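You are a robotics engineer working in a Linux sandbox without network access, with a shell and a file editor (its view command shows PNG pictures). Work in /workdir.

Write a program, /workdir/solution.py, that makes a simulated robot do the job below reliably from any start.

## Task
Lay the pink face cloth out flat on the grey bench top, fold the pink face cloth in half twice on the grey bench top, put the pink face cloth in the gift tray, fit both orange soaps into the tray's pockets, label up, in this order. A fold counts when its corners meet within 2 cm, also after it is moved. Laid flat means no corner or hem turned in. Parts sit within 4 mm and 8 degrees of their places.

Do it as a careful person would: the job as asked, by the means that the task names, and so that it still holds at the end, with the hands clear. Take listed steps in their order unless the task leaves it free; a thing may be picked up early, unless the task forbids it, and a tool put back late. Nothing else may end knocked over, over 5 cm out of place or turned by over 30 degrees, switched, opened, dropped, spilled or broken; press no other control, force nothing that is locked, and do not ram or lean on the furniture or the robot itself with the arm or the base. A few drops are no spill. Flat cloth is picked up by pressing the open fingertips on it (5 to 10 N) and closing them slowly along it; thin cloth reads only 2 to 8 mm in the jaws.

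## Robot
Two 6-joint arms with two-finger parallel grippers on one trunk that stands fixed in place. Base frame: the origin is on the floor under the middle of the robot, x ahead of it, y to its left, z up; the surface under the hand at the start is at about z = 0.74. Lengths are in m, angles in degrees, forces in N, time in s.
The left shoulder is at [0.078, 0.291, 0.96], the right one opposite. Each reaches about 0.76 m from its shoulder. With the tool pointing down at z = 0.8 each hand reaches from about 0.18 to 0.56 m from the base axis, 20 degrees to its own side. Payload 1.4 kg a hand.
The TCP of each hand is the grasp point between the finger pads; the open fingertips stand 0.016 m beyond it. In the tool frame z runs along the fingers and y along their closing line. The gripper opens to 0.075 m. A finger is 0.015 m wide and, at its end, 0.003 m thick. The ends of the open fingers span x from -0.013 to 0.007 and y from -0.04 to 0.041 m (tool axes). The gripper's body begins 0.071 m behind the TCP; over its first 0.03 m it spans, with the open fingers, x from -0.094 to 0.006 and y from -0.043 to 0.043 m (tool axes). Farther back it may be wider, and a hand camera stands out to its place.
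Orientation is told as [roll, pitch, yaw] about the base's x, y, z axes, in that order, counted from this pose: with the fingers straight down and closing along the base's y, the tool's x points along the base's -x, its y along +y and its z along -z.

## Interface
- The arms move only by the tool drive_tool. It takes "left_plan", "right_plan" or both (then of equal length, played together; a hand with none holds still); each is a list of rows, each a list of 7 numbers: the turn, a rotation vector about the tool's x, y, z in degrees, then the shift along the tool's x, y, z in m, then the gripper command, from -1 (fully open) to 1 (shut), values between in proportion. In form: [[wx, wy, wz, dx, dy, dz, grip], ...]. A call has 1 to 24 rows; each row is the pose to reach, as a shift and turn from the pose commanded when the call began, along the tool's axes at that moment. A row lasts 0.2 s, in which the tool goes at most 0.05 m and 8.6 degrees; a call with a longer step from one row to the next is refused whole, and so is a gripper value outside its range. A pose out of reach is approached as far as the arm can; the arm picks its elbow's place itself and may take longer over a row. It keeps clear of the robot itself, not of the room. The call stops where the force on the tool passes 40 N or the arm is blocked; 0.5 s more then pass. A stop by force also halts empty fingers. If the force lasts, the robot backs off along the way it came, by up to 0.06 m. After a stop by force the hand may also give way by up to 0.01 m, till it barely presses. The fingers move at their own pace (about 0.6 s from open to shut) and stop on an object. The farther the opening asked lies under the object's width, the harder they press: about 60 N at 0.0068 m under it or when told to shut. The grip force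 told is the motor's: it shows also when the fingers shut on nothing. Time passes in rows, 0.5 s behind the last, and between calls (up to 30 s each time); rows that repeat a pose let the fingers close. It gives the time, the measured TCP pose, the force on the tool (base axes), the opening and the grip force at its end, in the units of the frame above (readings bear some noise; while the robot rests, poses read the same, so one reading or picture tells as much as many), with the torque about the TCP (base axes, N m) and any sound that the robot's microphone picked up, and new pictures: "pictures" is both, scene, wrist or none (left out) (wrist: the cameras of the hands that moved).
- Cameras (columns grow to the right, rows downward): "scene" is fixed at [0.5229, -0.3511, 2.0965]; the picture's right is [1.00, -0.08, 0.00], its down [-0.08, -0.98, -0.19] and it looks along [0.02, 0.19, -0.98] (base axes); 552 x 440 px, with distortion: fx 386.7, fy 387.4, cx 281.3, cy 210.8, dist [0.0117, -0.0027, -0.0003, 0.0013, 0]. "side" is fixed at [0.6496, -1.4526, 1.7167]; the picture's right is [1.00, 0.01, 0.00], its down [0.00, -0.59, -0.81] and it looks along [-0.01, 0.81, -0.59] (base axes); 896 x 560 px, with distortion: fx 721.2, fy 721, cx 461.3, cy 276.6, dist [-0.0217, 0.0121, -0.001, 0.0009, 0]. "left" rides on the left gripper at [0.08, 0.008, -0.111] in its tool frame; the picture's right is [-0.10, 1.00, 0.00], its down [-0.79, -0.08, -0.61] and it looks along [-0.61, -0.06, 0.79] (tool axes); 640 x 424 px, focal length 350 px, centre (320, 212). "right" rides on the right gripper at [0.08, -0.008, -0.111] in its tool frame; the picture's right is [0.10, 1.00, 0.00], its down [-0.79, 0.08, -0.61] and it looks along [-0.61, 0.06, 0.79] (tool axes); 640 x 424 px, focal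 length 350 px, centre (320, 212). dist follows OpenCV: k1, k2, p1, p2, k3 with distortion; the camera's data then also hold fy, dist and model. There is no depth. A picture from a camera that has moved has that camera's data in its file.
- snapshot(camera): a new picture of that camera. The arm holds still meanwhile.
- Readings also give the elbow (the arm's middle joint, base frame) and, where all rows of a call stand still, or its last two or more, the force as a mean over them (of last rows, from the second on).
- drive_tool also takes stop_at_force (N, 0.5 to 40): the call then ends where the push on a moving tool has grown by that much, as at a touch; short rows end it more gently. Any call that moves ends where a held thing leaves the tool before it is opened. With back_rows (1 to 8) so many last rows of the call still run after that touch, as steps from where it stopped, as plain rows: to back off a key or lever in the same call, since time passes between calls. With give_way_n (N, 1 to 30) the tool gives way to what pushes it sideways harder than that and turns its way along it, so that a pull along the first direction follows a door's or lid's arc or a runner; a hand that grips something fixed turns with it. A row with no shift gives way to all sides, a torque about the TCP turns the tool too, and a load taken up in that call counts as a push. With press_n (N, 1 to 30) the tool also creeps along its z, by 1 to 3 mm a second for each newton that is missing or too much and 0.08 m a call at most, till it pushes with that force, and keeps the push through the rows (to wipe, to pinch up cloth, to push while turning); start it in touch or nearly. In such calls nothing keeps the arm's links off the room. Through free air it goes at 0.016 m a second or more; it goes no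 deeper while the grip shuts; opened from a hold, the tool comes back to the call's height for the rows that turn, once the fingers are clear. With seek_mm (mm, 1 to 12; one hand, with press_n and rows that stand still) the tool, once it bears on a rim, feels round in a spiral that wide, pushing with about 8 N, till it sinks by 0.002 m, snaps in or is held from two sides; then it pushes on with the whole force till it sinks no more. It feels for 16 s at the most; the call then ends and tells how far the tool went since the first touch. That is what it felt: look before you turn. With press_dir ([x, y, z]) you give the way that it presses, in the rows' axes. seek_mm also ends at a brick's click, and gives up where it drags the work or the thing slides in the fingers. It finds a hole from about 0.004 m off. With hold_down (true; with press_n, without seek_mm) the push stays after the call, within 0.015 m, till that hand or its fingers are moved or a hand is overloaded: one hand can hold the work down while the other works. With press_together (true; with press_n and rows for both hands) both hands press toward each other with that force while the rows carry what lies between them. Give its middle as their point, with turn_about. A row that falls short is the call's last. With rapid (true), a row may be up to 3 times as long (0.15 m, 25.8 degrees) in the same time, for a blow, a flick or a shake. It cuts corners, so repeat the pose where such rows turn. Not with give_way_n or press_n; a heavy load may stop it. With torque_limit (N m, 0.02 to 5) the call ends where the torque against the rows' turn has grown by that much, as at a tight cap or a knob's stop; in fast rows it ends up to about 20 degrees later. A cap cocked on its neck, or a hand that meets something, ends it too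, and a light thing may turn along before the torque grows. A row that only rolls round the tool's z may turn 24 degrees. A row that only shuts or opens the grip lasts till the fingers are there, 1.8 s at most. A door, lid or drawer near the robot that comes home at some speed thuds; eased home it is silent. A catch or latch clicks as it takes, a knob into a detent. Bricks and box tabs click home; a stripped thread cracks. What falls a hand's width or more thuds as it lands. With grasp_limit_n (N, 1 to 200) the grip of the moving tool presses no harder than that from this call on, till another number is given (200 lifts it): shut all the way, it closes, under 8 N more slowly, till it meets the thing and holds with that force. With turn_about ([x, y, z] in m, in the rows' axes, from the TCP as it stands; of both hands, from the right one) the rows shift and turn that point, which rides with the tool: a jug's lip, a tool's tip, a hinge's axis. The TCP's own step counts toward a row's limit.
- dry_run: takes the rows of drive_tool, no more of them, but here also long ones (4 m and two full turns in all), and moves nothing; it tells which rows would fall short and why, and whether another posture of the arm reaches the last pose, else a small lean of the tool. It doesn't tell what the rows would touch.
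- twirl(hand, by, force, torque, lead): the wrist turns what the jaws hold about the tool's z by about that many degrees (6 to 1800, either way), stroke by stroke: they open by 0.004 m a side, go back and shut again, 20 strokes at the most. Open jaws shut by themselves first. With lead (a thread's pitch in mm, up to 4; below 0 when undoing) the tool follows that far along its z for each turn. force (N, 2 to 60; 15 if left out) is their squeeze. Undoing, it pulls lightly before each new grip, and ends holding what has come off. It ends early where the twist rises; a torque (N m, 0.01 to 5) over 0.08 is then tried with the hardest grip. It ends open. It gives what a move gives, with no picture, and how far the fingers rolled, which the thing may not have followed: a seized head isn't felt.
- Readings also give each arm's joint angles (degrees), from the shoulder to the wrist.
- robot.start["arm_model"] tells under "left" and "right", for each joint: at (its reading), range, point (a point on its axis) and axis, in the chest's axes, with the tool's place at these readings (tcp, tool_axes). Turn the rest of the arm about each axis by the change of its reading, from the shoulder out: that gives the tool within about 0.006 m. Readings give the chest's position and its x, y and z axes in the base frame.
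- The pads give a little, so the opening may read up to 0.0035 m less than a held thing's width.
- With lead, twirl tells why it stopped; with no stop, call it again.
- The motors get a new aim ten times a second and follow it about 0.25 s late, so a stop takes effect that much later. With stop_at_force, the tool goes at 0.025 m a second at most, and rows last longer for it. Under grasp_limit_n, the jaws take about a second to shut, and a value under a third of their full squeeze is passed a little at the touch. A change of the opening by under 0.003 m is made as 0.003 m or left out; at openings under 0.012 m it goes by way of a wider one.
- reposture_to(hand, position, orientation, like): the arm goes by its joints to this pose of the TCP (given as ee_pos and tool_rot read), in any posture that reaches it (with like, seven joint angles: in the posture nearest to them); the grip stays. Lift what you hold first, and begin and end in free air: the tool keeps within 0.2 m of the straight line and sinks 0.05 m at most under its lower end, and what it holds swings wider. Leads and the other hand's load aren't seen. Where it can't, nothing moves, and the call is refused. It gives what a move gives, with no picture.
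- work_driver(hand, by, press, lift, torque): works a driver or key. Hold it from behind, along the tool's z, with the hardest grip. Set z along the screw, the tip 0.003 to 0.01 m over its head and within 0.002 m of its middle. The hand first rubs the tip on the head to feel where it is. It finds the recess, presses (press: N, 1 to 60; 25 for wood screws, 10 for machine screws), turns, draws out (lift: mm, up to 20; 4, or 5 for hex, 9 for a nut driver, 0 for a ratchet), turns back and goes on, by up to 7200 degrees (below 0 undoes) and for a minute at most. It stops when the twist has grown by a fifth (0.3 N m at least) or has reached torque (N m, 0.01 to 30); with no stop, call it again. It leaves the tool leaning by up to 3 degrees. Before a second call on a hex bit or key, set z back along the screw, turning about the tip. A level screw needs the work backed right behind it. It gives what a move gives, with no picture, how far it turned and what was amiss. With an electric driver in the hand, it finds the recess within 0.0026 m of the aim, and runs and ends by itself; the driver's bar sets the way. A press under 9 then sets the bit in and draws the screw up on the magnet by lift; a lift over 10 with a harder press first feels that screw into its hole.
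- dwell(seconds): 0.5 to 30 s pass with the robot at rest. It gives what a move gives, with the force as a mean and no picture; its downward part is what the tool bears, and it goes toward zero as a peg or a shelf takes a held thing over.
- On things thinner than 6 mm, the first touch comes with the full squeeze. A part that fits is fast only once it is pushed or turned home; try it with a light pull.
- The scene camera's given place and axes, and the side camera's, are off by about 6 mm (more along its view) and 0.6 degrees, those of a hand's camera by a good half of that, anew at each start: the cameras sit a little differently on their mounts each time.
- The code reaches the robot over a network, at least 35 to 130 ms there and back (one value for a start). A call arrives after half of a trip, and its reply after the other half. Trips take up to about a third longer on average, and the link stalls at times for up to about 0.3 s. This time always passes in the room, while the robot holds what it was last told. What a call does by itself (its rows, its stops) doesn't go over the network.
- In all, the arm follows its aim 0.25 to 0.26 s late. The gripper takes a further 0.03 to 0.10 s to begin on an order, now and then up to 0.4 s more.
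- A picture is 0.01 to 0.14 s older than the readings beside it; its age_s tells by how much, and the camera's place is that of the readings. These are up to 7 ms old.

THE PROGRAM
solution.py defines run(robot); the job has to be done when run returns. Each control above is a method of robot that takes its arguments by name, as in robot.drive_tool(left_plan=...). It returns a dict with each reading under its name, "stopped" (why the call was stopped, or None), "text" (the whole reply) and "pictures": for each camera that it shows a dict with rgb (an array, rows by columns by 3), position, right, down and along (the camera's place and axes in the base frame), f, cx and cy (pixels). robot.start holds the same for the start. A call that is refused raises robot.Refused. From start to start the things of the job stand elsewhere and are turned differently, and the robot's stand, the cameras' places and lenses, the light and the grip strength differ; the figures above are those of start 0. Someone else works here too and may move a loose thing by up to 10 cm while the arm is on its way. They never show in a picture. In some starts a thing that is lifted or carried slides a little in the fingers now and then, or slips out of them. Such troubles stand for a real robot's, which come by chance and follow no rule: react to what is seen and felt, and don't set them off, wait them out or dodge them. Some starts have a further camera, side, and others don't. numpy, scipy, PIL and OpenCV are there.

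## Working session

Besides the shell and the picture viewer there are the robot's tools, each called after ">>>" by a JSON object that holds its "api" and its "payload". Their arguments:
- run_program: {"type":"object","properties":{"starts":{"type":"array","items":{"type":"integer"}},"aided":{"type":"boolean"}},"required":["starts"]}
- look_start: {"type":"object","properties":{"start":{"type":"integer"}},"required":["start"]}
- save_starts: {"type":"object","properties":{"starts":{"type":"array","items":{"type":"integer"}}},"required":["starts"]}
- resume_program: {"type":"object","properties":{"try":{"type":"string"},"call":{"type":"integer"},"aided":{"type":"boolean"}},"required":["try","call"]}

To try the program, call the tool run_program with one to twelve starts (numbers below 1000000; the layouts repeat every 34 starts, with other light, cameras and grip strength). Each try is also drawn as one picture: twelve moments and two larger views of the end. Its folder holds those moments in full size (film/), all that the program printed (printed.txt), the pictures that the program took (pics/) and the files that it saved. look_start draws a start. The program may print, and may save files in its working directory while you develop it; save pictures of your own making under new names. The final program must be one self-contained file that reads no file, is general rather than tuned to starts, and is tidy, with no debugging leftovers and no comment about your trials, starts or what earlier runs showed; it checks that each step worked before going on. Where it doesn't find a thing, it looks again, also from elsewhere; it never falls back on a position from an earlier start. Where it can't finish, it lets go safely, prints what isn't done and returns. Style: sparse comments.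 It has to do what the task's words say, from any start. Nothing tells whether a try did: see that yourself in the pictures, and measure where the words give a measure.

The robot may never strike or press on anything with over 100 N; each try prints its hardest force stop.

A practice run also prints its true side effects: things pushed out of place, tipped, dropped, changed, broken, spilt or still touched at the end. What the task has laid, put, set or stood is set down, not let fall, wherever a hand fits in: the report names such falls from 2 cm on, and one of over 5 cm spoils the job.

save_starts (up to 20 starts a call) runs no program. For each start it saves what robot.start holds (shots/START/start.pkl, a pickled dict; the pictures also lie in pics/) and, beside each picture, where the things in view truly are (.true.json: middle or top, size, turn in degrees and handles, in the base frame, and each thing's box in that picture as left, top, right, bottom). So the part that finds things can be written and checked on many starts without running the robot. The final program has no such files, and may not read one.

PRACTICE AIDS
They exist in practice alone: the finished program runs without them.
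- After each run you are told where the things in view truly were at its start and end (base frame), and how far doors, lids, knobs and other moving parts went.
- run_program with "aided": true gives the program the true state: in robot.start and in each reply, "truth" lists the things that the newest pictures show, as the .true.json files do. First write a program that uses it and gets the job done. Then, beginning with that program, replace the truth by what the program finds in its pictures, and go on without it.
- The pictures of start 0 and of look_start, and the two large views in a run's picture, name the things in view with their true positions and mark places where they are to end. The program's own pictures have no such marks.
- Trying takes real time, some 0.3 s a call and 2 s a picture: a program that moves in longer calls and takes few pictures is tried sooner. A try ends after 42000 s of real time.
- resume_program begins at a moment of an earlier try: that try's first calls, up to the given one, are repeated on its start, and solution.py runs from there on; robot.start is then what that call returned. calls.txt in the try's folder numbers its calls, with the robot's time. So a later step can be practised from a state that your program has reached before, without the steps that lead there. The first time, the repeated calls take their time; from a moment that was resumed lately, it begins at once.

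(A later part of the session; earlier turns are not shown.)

```bash
cd /workdir; cat src/a_base.py src/b_vision.py
```

```text
"""Spread a face cloth, fold it twice, lay it in the gift tray and seat two soaps."""
import itertools
import math
import re

import cv2
import numpy as np
from scipy.optimize import least_squares
from scipy.spatial.transform import Rotation as Rot

BENCH = 0.74
TIP = 0.016
SPAN = 0.075
CLOTH = 0.265
SIGN = {'left': 1.0, 'right': -1.0}
HANDS = tuple(SIGN)
UP = np.array([0.0, 0.0, 1.0])
DOWN = np.diag([-1.0, 1.0, -1.0])


class Failed(Exception):
    """A step that did not work."""


# ---------------------------------------------------------------- geometry

def norm(v):
    return float(np.linalg.norm(v))


def unit(v):
    return np.asarray(v, float) / max(norm(v), 1e-9)


def bearing(v):
    return math.degrees(math.atan2(v[1], v[0]))


def heading(a):
    return np.array([math.cos(math.radians(a)), math.sin(math.radians(a))])


def left_of(v):
    return np.array([-v[1], v[0]])


def wrap(a, period=360):
    return (a + period / 2) % period - period / 2


def rx(a):
    c, s = math.cos(a), math.sin(a)
    return np.array([[1, 0, 0], [0, c, -s], [0, s, c]])


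def ry(a):
    c, s = math.cos(a), math.sin(a)
    return np.array([[c, 0, s], [0, 1, 0], [-s, 0, c]])


def rz(a):
    c, s = math.cos(a), math.sin(a)
    return np.array([[c, -s, 0], [s, c, 0], [0, 0, 1]])


def turn_of(vector):
    return cv2.Rodrigues(np.asarray(vector, float))[0]


def turn_between(a, b):
    return Rot.from_matrix(a.T @ b).as_rotvec()


def tool(yaw, pitch=0.0, roll=0.0):
    """Fingers down and closing across `yaw`; pitch points them along it, roll to its left."""
    return rz(math.radians(yaw)) @ rx(math.radians(roll)) @ ry(-math.radians(pitch)) @ DOWN


def over(xy, height, R):
    """TCP position that has the fingertips `height` above the bench at xy."""
    return np.array([xy[0], xy[1], BENCH + height]) - TIP * R[:, 2]


def tips(p, R):
    return p + TIP * R[:, 2]


# ---------------------------------------------------------------- arm model

UPPER, FORE, WRIST, BEND = 0.264, 0.2522, 0.0737, math.radians(13.76)
HAND = np.array([0.044, 0.0, 0.1666])
LIMITS = np.radians([[-144, 169], [-84, 114], [38, 171], [-82, 82], [7, 173], [-112, 112]])
STIFFNESS = np.array([80.0, 80.0, 80.0, 10.0, 10.0, 10.0])
FRICTION = np.radians([0.3, 1.2, 0.9, 0.65, 0.4, 0.55])
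# Spheres round the gripper, the wrist and the camera: tool x, y, z and radius.
BULK = np.array([[0, 0.03, 0, 0.012], [0, -0.03, 0, 0.012], [-0.02, 0.04, -0.09, 0.022],
                 [-0.02, -0.04, -0.09, 0.022], [-0.06, 0, -0.095, 0.045],
                 [-0.044, 0, -0.1666, 0.069], [0.09, 0, -0.111, 0.02]])
PLATFORM = np.array([0.175, 0.41, 0.865])


def base_of(hand):
    return np.array([0.06, 0.3 * SIGN[hand], 0.96])


def forward(hand, q):
    """TCP position, orientation and position Jacobian at joint angles q."""
    s = SIGN[hand]
    A = rz(-s * q[0])

    def link(a):
        return A[:, 0] * math.sin(a) + UP * math.cos(a)

    shoulder = base_of(hand) + 0.02 * A[:, 0]
    elbow = shoulder + UPPER * link(q[1])
    knuckle = elbow + FORE * link(q[1] + q[2] - BEND)
    pitch = q[1] + q[2] + q[3]
    wrist = knuckle + WRIST * link(pitch)
    B = A @ ry(pitch - math.pi)
    C = B @ rx(s * (q[4] - math.pi / 2))
    R = C @ rz(s * q[5]) @ DOWN
    p = wrist + R @ HAND
    axes = np.array([-s * UP, A[:, 1], A[:, 1], A[:, 1], s * B[:, 0], s * C[:, 2]])
    points = np.array([base_of(hand), shoulder, elbow, knuckle, wrist, wrist])
    return p, R, np.cross(axes, p - points).T


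def inverse(hand, p, R):
    s = SIGN[hand]
    w = p - R @ HAND - base_of(hand)
    azimuth = math.atan2(w[1], w[0])
    M = rz(-azimuth) @ R @ DOWN
    pitch = math.atan2(M[0, 2], M[2, 2]) + math.pi
    x = math.hypot(w[0], w[1]) - 0.02 - WRIST * math.sin(pitch)
    z = w[2] - WRIST * math.cos(pitch)
    k = (x * x + z * z - UPPER ** 2 - FORE ** 2) / (2 * UPPER * FORE)
    if abs(k) > 1:
        return None
    bend = math.acos(k)
    lift = math.atan2(x, z) - math.atan2(FORE * math.sin(bend), UPPER + FORE * k)
    side = math.asin(-max(-1.0, min(1.0, M[1, 2])))
    return np.array([-s * azimuth, lift, bend + BEND, pitch - lift - bend - BEND,
                     s * side + math.pi / 2, s * math.atan2(M[1, 0], M[1, 1])])


def reaches(hand, p, R):
    q = inverse(hand, p, R)
    if q is None or (q < LIMITS[:, 0]).any() or (q > LIMITS[:, 1]).any():
        return False
    centres = p + BULK[:, :3] @ R.T
    beyond = np.maximum(np.c_[centres[:, 0], abs(centres[:, 1]), centres[:, 2]] - PLATFORM, 0)
    post = np.linalg.norm(centres[:, :2] - base_of(hand)[:2], axis=1) - 0.06
    return bool((np.minimum(np.linalg.norm(beyond, axis=1), post) > BULK[:, 3]).all())


def gap_between(a, b):
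    """Free room between two grippers at poses a and b."""
    ca, cb = a[0] + BULK[:, :3] @ a[1].T, b[0] + BULK[:, :3] @ b[1].T
    return float((np.linalg.norm(ca[:, None] - cb, axis=2) - BULK[:, 3, None] - BULK[:, 3]).min())


def leaning(hand, xy, height, R):
    """The pose nearest to R with the fingertips at a place, leaning as far as the reach needs."""
    out = unit(np.asarray(xy) - base_of(hand)[:2])
    axis = np.array([out[1], -out[0], 0])
    for twist in (0, 10, -10, 20, -20, 35, -35):
        for tilt in [*range(0, 76, 2), *range(-2, -30, -2)]:
            Q = turn_of(axis * math.radians(tilt)) @ rz(math.radians(twist)) @ R
            if reaches(hand, over(xy, height, Q), Q):
                return over(xy, height, Q), Q
    raise Failed(f'the {hand} hand cannot reach [{xy[0]:.2f}, {xy[1]:.2f}]')


def grasps(hand, xy, wanted, slack=0):
    """Ways to set the fingertips down at xy, near one of the (yaw, roll) wanted: (cost, orientation)."""
    found = []
    margin = 0.012 * unit(np.asarray(xy) - base_of(hand)[:2])
    for rank, (yaw, roll) in enumerate(wanted):
        for off in range(-slack, slack + 1, 10 if slack > 20 else 5):
            for pitch in range(-32, 37, 4):
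                R = tool(yaw + off, pitch, roll)
                if all(reaches(hand, over(xy + k * margin, z, R), R) for k, z in ((-0.5, -0.02), (1, 0), (1, 0.04))):
                    found.append((abs(off) + 0.7 * abs(pitch) + 12 * rank, R))
    return sorted(found, key=lambda f: f[0])


def across(direction):
    """Both ways of closing the fingers across a direction."""
    return [(bearing(direction), 0), (bearing(direction) + 180, 0)]


def along(inward, lean):
    """Both ways of closing the fingers along a direction, pointing into it by `lean`."""
    return [(bearing(inward) - 90, lean), (bearing(inward) + 90, -lean)]


def yaw_of(R):
    return bearing(R[:, 1]) - 90

# ---------------------------------------------------------------- pictures

# Corners of a finger in the tool frame, y counted outward from its pad.
FINGER = np.array([[0.008, 0, 0.016], [0.008, 0.003, 0.016], [-0.013, 0, 0.016], [-0.013, 0.003, 0.016],
                   [0.007, 0.025, -0.05], [0.007, -0.001, -0.05], [-0.05, -0.001, -0.05],
                   [-0.04, 0.028, -0.05], [0.007, 0.025, -0.075]])
HOUSING = np.array([[x, y, z] for x in (0.006, -0.09) for y in (-0.046, 0.046) for z in (-0.056, -0.1)])


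class View:
    """A picture with its camera, and its colours as measured against the grey bench."""

    def __init__(self, picture):
        self.rgb = np.asarray(picture['rgb'], np.float32)
        self.at = np.array(picture['position'], float)
        u, _, vt = np.linalg.svd([picture['right'], picture['down'], picture['along']])
        self.axes = u @ vt
        self.K = np.array([[picture['f'], 0, picture['cx']],
                           [0, picture.get('fy') or picture['f'], picture['cy']], [0, 0, 1.0]])
        self.dist = np.array(np.zeros(5) if picture.get('dist') is None else picture['dist'], float)
        self.seen = np.ones(self.rgb.shape[:2], np.uint8)
        self.grey = None

    def pixels(self, points):
        c = (np.asarray(points, float) - self.at) @ self.axes.T
        depth = np.maximum(c[..., 2], 1e-3)
        x, y = c[..., 0] / depth, c[..., 1] / depth
        k1, k2, p1, p2, k3 = self.dist
        r2 = np.minimum(x * x + y * y, 2.0)
        g = 1 + r2 * (k1 + r2 * (k2 + r2 * k3))
        x, y = x * g + 2 * p1 * x * y + p2 * (r2 + 2 * x * x), y * g + p1 * (r2 + 2 * y * y) + 2 * p2 * x * y
        return np.stack([self.K[0, 0] * x + self.K[0, 2], self.K[1, 1] * y + self.K[1, 2]], -1)

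    def hide(self, points):
        hull = cv2.convexHull(self.pixels(points).astype(np.int32))
        cv2.fillConvexPoly(self.seen, hull, 0)
        cv2.polylines(self.seen, [hull], True, 0, 4)

    def hide_gripper(self, p, R, width):
        for part in [HOUSING] + [(FINGER + [0, width / 2, 0]) * [1, s, 1] for s in (1, -1)]:
            self.hide(p + part @ R.T)

    def hide_pink(self):
        r, g, b = cv2.split(cv2.blur(self.rgb, (5, 5)) / self.grey)
        pink = (r > 1.1 * g) & (g - b < 0.03 * g + 0.4 * (r - g))
        pink = cv2.morphologyEx(pink.astype(np.uint8), cv2.MORPH_OPEN, np.ones((7, 7), np.uint8))
        self.seen[cv2.dilate(pink, np.ones((9, 9), np.uint8)) > 0] = 0

    def mount_error(self, p, R, width):
        """How far the camera sits from its given place, in tool axes, going by the fingertips."""
        ends = p + np.array([[0.007, s * (width / 2 + 0.0016), TIP] for s in (1, -1)]) @ R.T
        grey = cv2.GaussianBlur(self.rgb.mean(2), (0, 0), 0.8)
        found = []
        for u, v in self.pixels(ends).astype(int):
            window = grey[v - 30:v + 40, u - 32:u + 33]
            dark, bright = np.percentile(window, (4, 60))
            labels = cv2.connectedComponents((window < (dark + bright) / 2).astype(np.uint8))[1]
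            rows, columns = np.nonzero(labels == np.bincount(labels[-1], minlength=2)[1:].argmax() + 1)
            if bright < 1.6 * dark or not len(rows) or rows.min() < 3:
                return None
            end = columns[rows < rows.min() + 3]
            if np.ptp(end) > 14:
                return None
            found.append([u - 32 + end.mean(), v - 30 + rows.min() - 0.5])
        fit = least_squares(lambda d: (self.pixels(ends - R @ d) - found).ravel(), np.zeros(3), x_scale=0.001)
        return fit.x if abs(fit.fun).max() < 4 and norm(fit.x) < 0.015 else None

    def balance(self, region=None):
        """Take the commonest nearly colourless tone as the bench's grey."""
        rgb = cv2.blur(self.rgb, (5, 5))
        use = (self.seen > 0) if region is None else region
        px = rgb[use & (rgb.max(2) < 250) & (rgb.min(2) > 45)][::3]
        ab = np.log(px[:, [0, 2]] / px[:, 1:2])
        plain = (ab[:, 0] < 0.12) & (abs(ab[:, 1] + 0.03) < 0.18) & (ab[:, 0] > -0.22)
        self.grey = np.median(px[plain], 0) if plain.sum() > 200 else np.full(3, 160.0)


class Patch:
    """A view redrawn from straight above on a level plane; columns run along x, rows along y."""

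    def __init__(self, view, low, high, res, z=BENCH + 0.003):
        self.low, self.res = np.array(low, float), res
        xs, ys = np.meshgrid(np.arange(low[0], high[0], res), np.arange(low[1], high[1], res))
        uv = view.pixels(np.stack([xs, ys, np.full_like(xs, z)], -1)).astype(np.float32)
        rgb = cv2.remap(view.rgb, uv, None, cv2.INTER_LINEAR, borderMode=cv2.BORDER_REPLICATE)
        self.seen = cv2.remap(view.seen, uv, None, cv2.INTER_NEAREST) > 0
        self.xy = np.stack([xs, ys], -1)
        rgb = cv2.GaussianBlur(rgb, (0, 0), 0.8)
        self.glare = rgb[..., 0] > 249
        rgb = rgb * (view.grey[1] / view.grey)
        self.light = rgb[..., 1] / view.grey[1]
        self.red = (rgb[..., 0] - rgb[..., 1]) / (rgb[..., 1] + 12)
        self.yellow = (rgb[..., 1] - rgb[..., 2]) / (rgb[..., 1] + 12)
        self.rgb = rgb  #DEV

    def place(self, px):
        return self.low + np.asarray(px, float) * self.res

    def pink(self):
        level = np.where(self.yellow < 0.03 + 0.4 * self.red, self.red, 0).astype(np.float32)
        size = int(0.03 / self.res) | 1
        smooth = cv2.blur(level, (size // 5 | 1, size // 5 | 1))
        peak = cv2.dilate(smooth, np.ones((size, size), np.uint8))
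        # The cloth is the first thing to be overexposed, and then loses its colour.
        mask = (level > np.clip(0.5 * peak, 0.06, 0.17)) | (self.glare & (self.yellow < 0.09))
        mask &= self.seen & (self.light > 0.2)
        return cv2.morphologyEx(mask.astype(np.uint8), cv2.MORPH_OPEN, np.ones((3, 3), np.uint8))

    def wood(self):
        return ramp(self.yellow, 0.08, 0.18) * ramp(self.red, -0.08, -0.02) * self.seen

    def mean_over(self, level, yaw, *boxes):
        """At each place, the mean level in boxes (x, y, half length, half width) turned by yaw."""
        half = int(max(math.hypot(abs(x) + a, abs(y) + b) for x, y, a, b in boxes) / self.res) + 2
        xy = np.stack(np.meshgrid(*[np.arange(-half, half + 1) * self.res] * 2), -1)
        u, v = xy @ heading(yaw), xy @ heading(yaw + 90)
        kernel = sum(np.clip(0.5 + np.minimum(a - abs(u - x), b - abs(v - y)) / self.res, 0, 1)
                     for x, y, a, b in boxes)
        return cv2.filter2D(level.astype(np.float32), -1, kernel / kernel.sum(), borderType=cv2.BORDER_CONSTANT)


def ramp(level, start, end):
    return np.clip((level - start) / (end - start), 0, 1)


def fit_line(points):
    middle = points.mean(0)
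    return middle, np.linalg.svd(points - middle, full_matrices=False)[2][0]


def crossing(a, b):
    return a[0] + a[1] * np.linalg.solve(np.c_[a[1], -b[1]], b[0] - a[0])[0]


class Corner:
    def __init__(self, index, xy, inward, angle):
        self.index, self.xy, self.inward, self.angle = index, xy, inward, angle


class Outline:
    """The cloth's silhouette: points 2 mm apart, anticlockwise, and its corners."""

    STEP = 0.002

    def __init__(self, points):
        if cv2.contourArea(points.astype(np.float32), True) < 0:
            points = points[::-1]
        points = sum(np.roll(points, k, 0) for k in range(-2, 3)) / 5
        ring = np.vstack([points, points[:1]])
        run = np.r_[0, np.cumsum(np.linalg.norm(np.diff(ring, axis=0), axis=1))]
        at = np.arange(0, run[-1], self.STEP)
        self.points = np.c_[np.interp(at, run, ring[:, 0]), np.interp(at, run, ring[:, 1])]
        m = cv2.moments((self.points * 1000).astype(np.float32))
        self.area = m['m00'] / 1e6
        self.centre = np.array([m['m10'], m['m01']]) / m['m00'] / 1000
        self.corners = self.find_corners()

    def stretch(self, a, b):
        return self.points[np.arange(a, b + 1) % len(self.points)]

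    def find_corners(self):
        pts = self.points
        ahead = np.roll(pts, -14, 0) - np.roll(pts, -3, 0)
        behind = np.roll(pts, 3, 0) - np.roll(pts, 14, 0)
        bend = wrap(np.degrees(np.arctan2(ahead[:, 1], ahead[:, 0]) - np.arctan2(behind[:, 1], behind[:, 0])))
        bend = sum(np.roll(bend, k) for k in range(-3, 4)) / 7
        peak = np.max([np.roll(bend, k) for k in range(-12, 13)], 0)
        corners = []
        for i in np.flatnonzero((bend >= peak) & (bend > 38)):
            inward = unit(unit(ahead[i]) - unit(behind[i]))
            near = self.stretch(i - 6, i + 6)
            k = int(np.argmin(near @ inward))
            corners.append(Corner(i + k - 6, near[k], inward, 180 - bend[i]))
        return corners

    def between(self, a, b):
        return self.stretch(a.index, a.index + (b.index - a.index) % len(self.points))

    def bulge(self, a, b):
        """How far the outline strays from the straight line from corner a on to corner b."""
        return float(abs((self.between(a, b) - a.xy) @ left_of(unit(b.xy - a.xy))).max())

    def quad(self):
        """The four crossings of the sides of the enclosing rectangle, each side fitted by itself."""
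        box = cv2.boxPoints(cv2.minAreaRect((self.points * 1000).astype(np.float32))) / 1000
        if cv2.contourArea(box.astype(np.float32), True) < 0:
            box = box[::-1]
        ends = [int(np.argmin(np.linalg.norm(self.points - c, axis=1))) for c in box]
        lines = []
        for a, b in zip(ends, ends[1:] + ends[:1]):
            side = self.stretch(a, a + (b - a) % len(self.points))
            lines.append(fit_line(side[len(side) // 10:len(side) - len(side) // 10]))
        return np.array([crossing(lines[i - 1], lines[i]) for i in range(4)])

    def is_like(self, other):
        return np.linalg.norm(self.points[::5, None] - other.points, axis=2).min(1).mean() < 0.005

    def is_flat(self):
        if self.area < 0.955 * CLOTH ** 2:
            return False
        quad = self.quad()
        sides = np.linalg.norm(quad - np.roll(quad, 1, 0), axis=1)
        cut = max(np.linalg.norm(self.points - c, axis=1).min() for c in quad)
        return sides.min() > 0.955 * CLOTH and cut < 0.011


def find_cloth(view):
    patch = Patch(view, (0.05, -0.85), (1.0, 0.95), 0.0015)
    mask = cv2.morphologyEx(patch.pink(), cv2.MORPH_CLOSE, np.ones((3, 3), np.uint8))
    contours = cv2.findContours(mask, cv2.RETR_EXTERNAL, cv2.CHAIN_APPROX_NONE)[0]
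    best, most = None, 0.03
    for contour in contours:
        if 0.006 < cv2.contourArea(contour) * patch.res ** 2 < 1.4 * CLOTH ** 2:
            inside = cv2.drawContours(np.zeros_like(mask), [contour], 0, 1, -1) > 0
            pinkness = np.percentile(patch.red[inside] - patch.yellow[inside], 80)
            if pinkness > most:
                best, most = contour, pinkness
    return None if best is None else Outline(patch.place(best[:, 0]))


def match_outline(view, points, xy, radius, search, z):
    """Where a hand camera sees the stretch of the outline round xy: the shift, or None."""
    res, half = 0.001, 1.5 * radius + search
    patch = Patch(view, xy - half, xy + half, res, BENCH + z)
    sample = np.where(patch.seen, 2.0 * patch.pink() - 1, 0)
    pad = int(search / res)
    drawn = np.zeros(np.add(sample.shape, 2 * pad), np.uint8)
    cv2.fillPoly(drawn, [np.round(((points - patch.low) / res + pad) * 8).astype(np.int32)], 1, shift=3)
    drawn = 2 * drawn.astype(np.float32) - 1
    shifts = (pad - np.stack(np.meshgrid(np.arange(2 * pad + 1), np.arange(2 * pad + 1)), -1)) * res
    shift = np.zeros(2)
    for spread in (max(radius, 0.8 * search), radius, radius):
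        weight = np.exp(-((patch.xy - xy - shift) ** 2).sum(-1) / (2 * spread ** 2)) * patch.seen
        if (weight * (sample > 0)).sum() < 0.03 * weight.sum():
            return None
        score = cv2.matchTemplate(drawn, (sample * weight / weight.sum()).astype(np.float32), cv2.TM_CCORR)
        best = np.unravel_index(np.argmax(score - 0.015 * (shifts ** 2).sum(-1) / search ** 2), score.shape)
        shift = shifts[best]
    DBG['match'] = round(float(score[best]), 2)  #DEV
    return shift if score[best] > 0.7 and abs(shift).max() < search else None
```

```bash
cd /workdir; cat src/c_rig.py
```

```text
# ---------------------------------------------------------------- motion

class Arm:
    """What one arm was told, what it is meant to do, and how it lags."""

    def __init__(self, pose, width):
        self.sent = self.goal = pose
        self.width = width
        self.adrift = False
        self.side = np.zeros(6)
        self.lead = np.array([-FRICTION, FRICTION])
        self.mounts = []
        self.grey = None


class Rig:
    """Moves the hands through absolute poses, leading each joint by its friction."""

    def __init__(self, robot):
        self.robot = robot
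        self.reply = robot.start
        self.scene = None, None
        self.has_side = 'side' in self.reply.get('pictures', {})
        self.arms = {h: Arm(self.pose(h), 0.0 if self.squeeze(h) > 3 else self.width(h)) for h in HANDS}
        for hand in HANDS:
            if hand in self.reply.get('pictures', {}):
                self.hand_view(hand)

    def pose(self, hand):
        R = Rot.from_euler('xyz', self.reply[hand + '_tool_rot'], degrees=True).as_matrix() @ DOWN
        return np.array(self.reply[hand + '_ee_pos'], float), R

    def width(self, hand):
        return self.reply[hand + '_width']

    def squeeze(self, hand):
        return self.reply[hand + '_finger_force']

    def aims(self, hand, poses, push):
        arm = self.arms[hand]
        before, aims = inverse(hand, *arm.goal), []
        for p, R, width in poses:
            q = inverse(hand, p, R)
            if q is not None and before is not None:
                arm.side = np.clip(arm.side + (q - before) / math.radians(0.25), -1, 1)
                lead = arm.lead.mean(0) + arm.side * (arm.lead[1] - arm.lead[0]) / 2
                if push:
                    lead = lead - push * forward(hand, q)[2][2] / STIFFNESS
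                p, R, _ = forward(hand, q + lead)
            aims.append((p, R, width))
            before = q
        return aims

    @staticmethod
    def subdivide(starts, paths, step, degrees):
        rows, now = {h: [] for h in paths}, dict(starts)
        for stops in zip(*paths.values()):
            legs, count = {}, 1
            for hand, stop in zip(paths, stops):
                p0, R0, w0 = now[hand]
                now[hand] = p, R, w = [old if new is None else new for old, new in zip(now[hand], stop)]
                legs[hand] = p0, R0, w0, p - p0, turn_between(R0, R), w - w0
                count = max(count, math.ceil(norm(p - p0) / step - 1e-6),
                            math.ceil(math.degrees(norm(legs[hand][4])) / degrees - 1e-6))
            for hand, (p0, R0, w0, dp, dr, dw) in legs.items():
                rows[hand] += [(p0 + f * dp, R0 @ turn_of(f * dr), w0 + f * dw)
                               for f in np.arange(1, count + 1) / count]
        return rows

    def plans(self, rows):
        plans = {}
        for hand, poses in rows.items():
            (p0, R0), before = self.arms[hand].sent, np.zeros(3)
            plan = plans[hand + '_plan'] = []
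            for p, R, width in poses:
                turn = np.degrees(turn_between(R0, R))
                before = min((turn, turn - 360 * unit(turn)), key=lambda t: norm(t - before))
                plan.append(np.r_[before, R0.T @ (p - p0), np.clip(round(1 - 2 * width / SPAN, 4), -1, 1)].tolist())
        return plans

    def feasible(self, rows):
        sparse = {h: r[::-math.ceil(len(r) / 24)][::-1] for h, r in rows.items()}
        text = self.robot.dry_run(**self.plans(sparse))['text']
        if 'fall short' in text: log('  | DRY', text[:200])  #DEV
        return 'fall short' not in text

    def move(self, paths, step=0.03, push=0.0, hold=0, check=False, pictures=None, **options):
        """Play paths of (position, orientation, opening), None keeping a value; True if not cut short."""
        arms = {h: self.arms[h] for h in paths}
        sides = {h: a.side for h, a in arms.items()}
        pace = 3 if options.get('rapid') else 1
        poses = self.subdivide({h: (*a.goal, a.width) for h, a in arms.items()}, paths, step, 7.5 * pace)
        aims = {h: self.aims(h, poses[h], push) for h in arms}
        rows = self.subdivide({h: (*a.sent, a.width) for h, a in arms.items()}, aims, 0.049 * pace, 8.4 * pace)
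        if check and not self.feasible(rows):
            for hand, arm in arms.items():
                arm.side = sides[hand]
            return False
        rows = {h: r + r[-1:] * hold for h, r in rows.items()}
        left = len(next(iter(rows.values())))
        while left:
            done = min(left, 24)
            extra = {'pictures': pictures} if pictures and done == left else {}
            self.reply = self.robot.drive_tool(**self.plans({h: r[:done] for h, r in rows.items()}),
                                               **options, **extra)
            dev_reply(self.reply)  #DEV
            short = re.findall(r'out of reach.*?row (\d+).*?short by ([\d.]+) m', self.reply['text'])
            if short:
                done = min(int(row) for row, _ in short)
            for hand, arm in arms.items():
                *arm.sent, arm.width = rows[hand][done - 1]
                arm.adrift |= bool(short)
            if self.reply['stopped'] or any(float(by) > 0.003 for _, by in short):
                for hand, arm in arms.items():
                    arm.goal, arm.side = self.pose(hand), np.zeros(6)
                    if self.reply['stopped']:
                        arm.sent = arm.goal
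                return False
            rows, left = {h: r[done:] for h, r in rows.items()}, left - done
        for hand, arm in arms.items():
            arm.goal = poses[hand][-1][:2]
        return True

    def stay(self, hands, rows=1, **options):
        return self.move({h: [(None, None, None)] * rows for h in hands}, **options)

    def grip(self, hands, width, **options):
        return self.move({h: [(None, None, width)] for h in hands}, **options)

    def travel(self, goals, width=None, then=None, **options):
        """Go to poses through free air along the joints' own arcs, and on through `then`."""
        paths = {}
        for hand, goal in goals.items():
            q0, q1 = inverse(hand, *self.arms[hand].goal), inverse(hand, *goal)
            paths[hand] = [(*goal, width)] if q0 is None else (q0, q1)
        count = 1
        for hand, ends in paths.items():
            if len(ends) == 2:
                (p0, R0), (p1, R1) = self.arms[hand].goal, goals[hand]
                count = max(count, math.ceil(norm(p1 - p0) / 0.037),
                            math.ceil(math.degrees(norm(turn_between(R0, R1))) / 7))
        for hand, ends in paths.items():
            if len(ends) == 2:
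                floor = min(self.arms[hand].goal[0][2], goals[hand][0][2])
                steps = [forward(hand, ends[0] + (ends[1] - ends[0]) * k / count)[:2] for k in range(1, count + 1)]
                paths[hand] = [(np.r_[p[:2], max(p[2], floor)], R, width) for p, R in steps]
            else:
                paths[hand] = ends * count
            paths[hand] += then[hand] if then else []
        return self.move(paths, step=0.044, check=True, **options)

    def settle(self, hands, within=0.002, tries=3, **options):
        """Work off what the joints' friction has left of the error."""
        for _ in range(tries):
            astray = []
            for hand in hands:
                arm, now = self.arms[hand], self.pose(hand)
                if norm(now[0] - arm.goal[0]) < within and norm(turn_between(now[1], arm.goal[1])) < 0.02:
                    continue
                wanted, reached = inverse(hand, *arm.goal), inverse(hand, *now)
                if wanted is None or reached is None:
                    continue
                astray.append(hand)
                for j, error in enumerate(wanted - reached):
                    if abs(error) > math.radians(0.07):
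                        if abs(arm.side[j]) > 0.9:
                            arm.lead[int(arm.side[j] > 0), j] += 0.9 * error
                        arm.side[j] = math.copysign(1, error)
                arm.lead = np.clip(arm.lead, np.array([-FRICTION, FRICTION]) - 0.025,
                                   np.array([-FRICTION, FRICTION]) + 0.025)
            if not astray:
                break
            self.stay(hands, 2, **options)

    def rise(self, hands, height, width=None):
        """Straight up until the fingertips are that high."""
        paths = {}
        for hand in hands:
            p, R = self.arms[hand].goal
            end = tips(p, R)
            if end[2] < BENCH + height - 0.002:
                paths[hand] = [(*leaning(hand, end[:2], height, R), width)]
        return self.move(paths) if paths else True

    def park(self, hands=HANDS):
        """Out of the way at the sides, with open fingers."""
        goals = {}
        for hand in hands:
            R = tool(55 * SIGN[hand])
            goal = over((0.21, 0.53 * SIGN[hand]), 0.17, R), R
            if norm(self.arms[hand].goal[0] - goal[0]) > 0.01:
                goals[hand] = goal
        self.rise(goals, 0.1)
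        if goals and not self.travel(goals, SPAN):
            for hand in goals:
                self.arms[hand].adrift = True
        for hand, (p, R) in goals.items():
            arm = self.arms[hand]
            if arm.adrift:
                rpy = Rot.from_matrix(R @ DOWN).as_euler('xyz', degrees=True)
                try:
                    self.reply = self.robot.reposture_to(hand=hand, position=p.tolist(), orientation=rpy.tolist())
                except self.robot.Refused:
                    continue
                dev_show(self, hand, 'reposture')  #DEV
                arm.sent = arm.goal = self.pose(hand) if self.reply['stopped'] else (p, R)
                arm.side, arm.adrift = np.zeros(6), False

    def hand_view(self, hand):
        """The hand camera's picture in the last reply, placed by the fingertips that it shows."""
        if hand not in self.reply.get('pictures', {}):
            self.stay([hand], pictures='wrist')
        arm, view = self.arms[hand], View(self.reply['pictures'][hand])
        p, R = self.pose(hand)
        if self.width(hand) > 0.035 and self.squeeze(hand) < 2:
            error = view.mount_error(p, R, self.width(hand))
            if error is not None:
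                arm.mounts.append(error)
        if arm.mounts:
            view.at = view.at + R @ np.median(arm.mounts, 0)
        view.hide_gripper(p, R, self.width(hand))
        view.balance()
        return view

    def fixed_view(self, camera='scene'):
        reply = self.robot.snapshot(camera=camera)
        dev_reply(reply)  #DEV
        view = View(reply['pictures'][camera])
        ahead = [[0.3, -0.3, BENCH], [0.75, -0.3, BENCH], [0.75, 0.35, BENCH], [0.3, 0.35, BENCH]]
        region = cv2.fillConvexPoly(np.zeros_like(view.seen), view.pixels(ahead).astype(np.int32), 1)
        view.balance(region > 0)
        return view

    def outlooks(self):
        """Views of the bench: the scene camera's first, then those from elsewhere."""
        self.park()
        if self.scene[0] is not self.reply:
            self.scene = self.reply, self.fixed_view()
        yield self.scene[1]
        yield self.fixed_view()
        if self.has_side:
            yield self.fixed_view('side')
        for y in (0.25, 0.0):
            for hand in HANDS:
                R = tool(0, 55)
                if self.travel({hand: leaning(hand, (0.4, y * SIGN[hand]), 0.4, R)}, hold=1, pictures='wrist'):
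                    view = self.hand_view(hand)
                    self.park()
                    yield view

    def search(self, finder, what):
        for view in self.outlooks():
            found = finder(view)
            if found:
                return found
        raise Failed(f'{what} is not to be seen')
```

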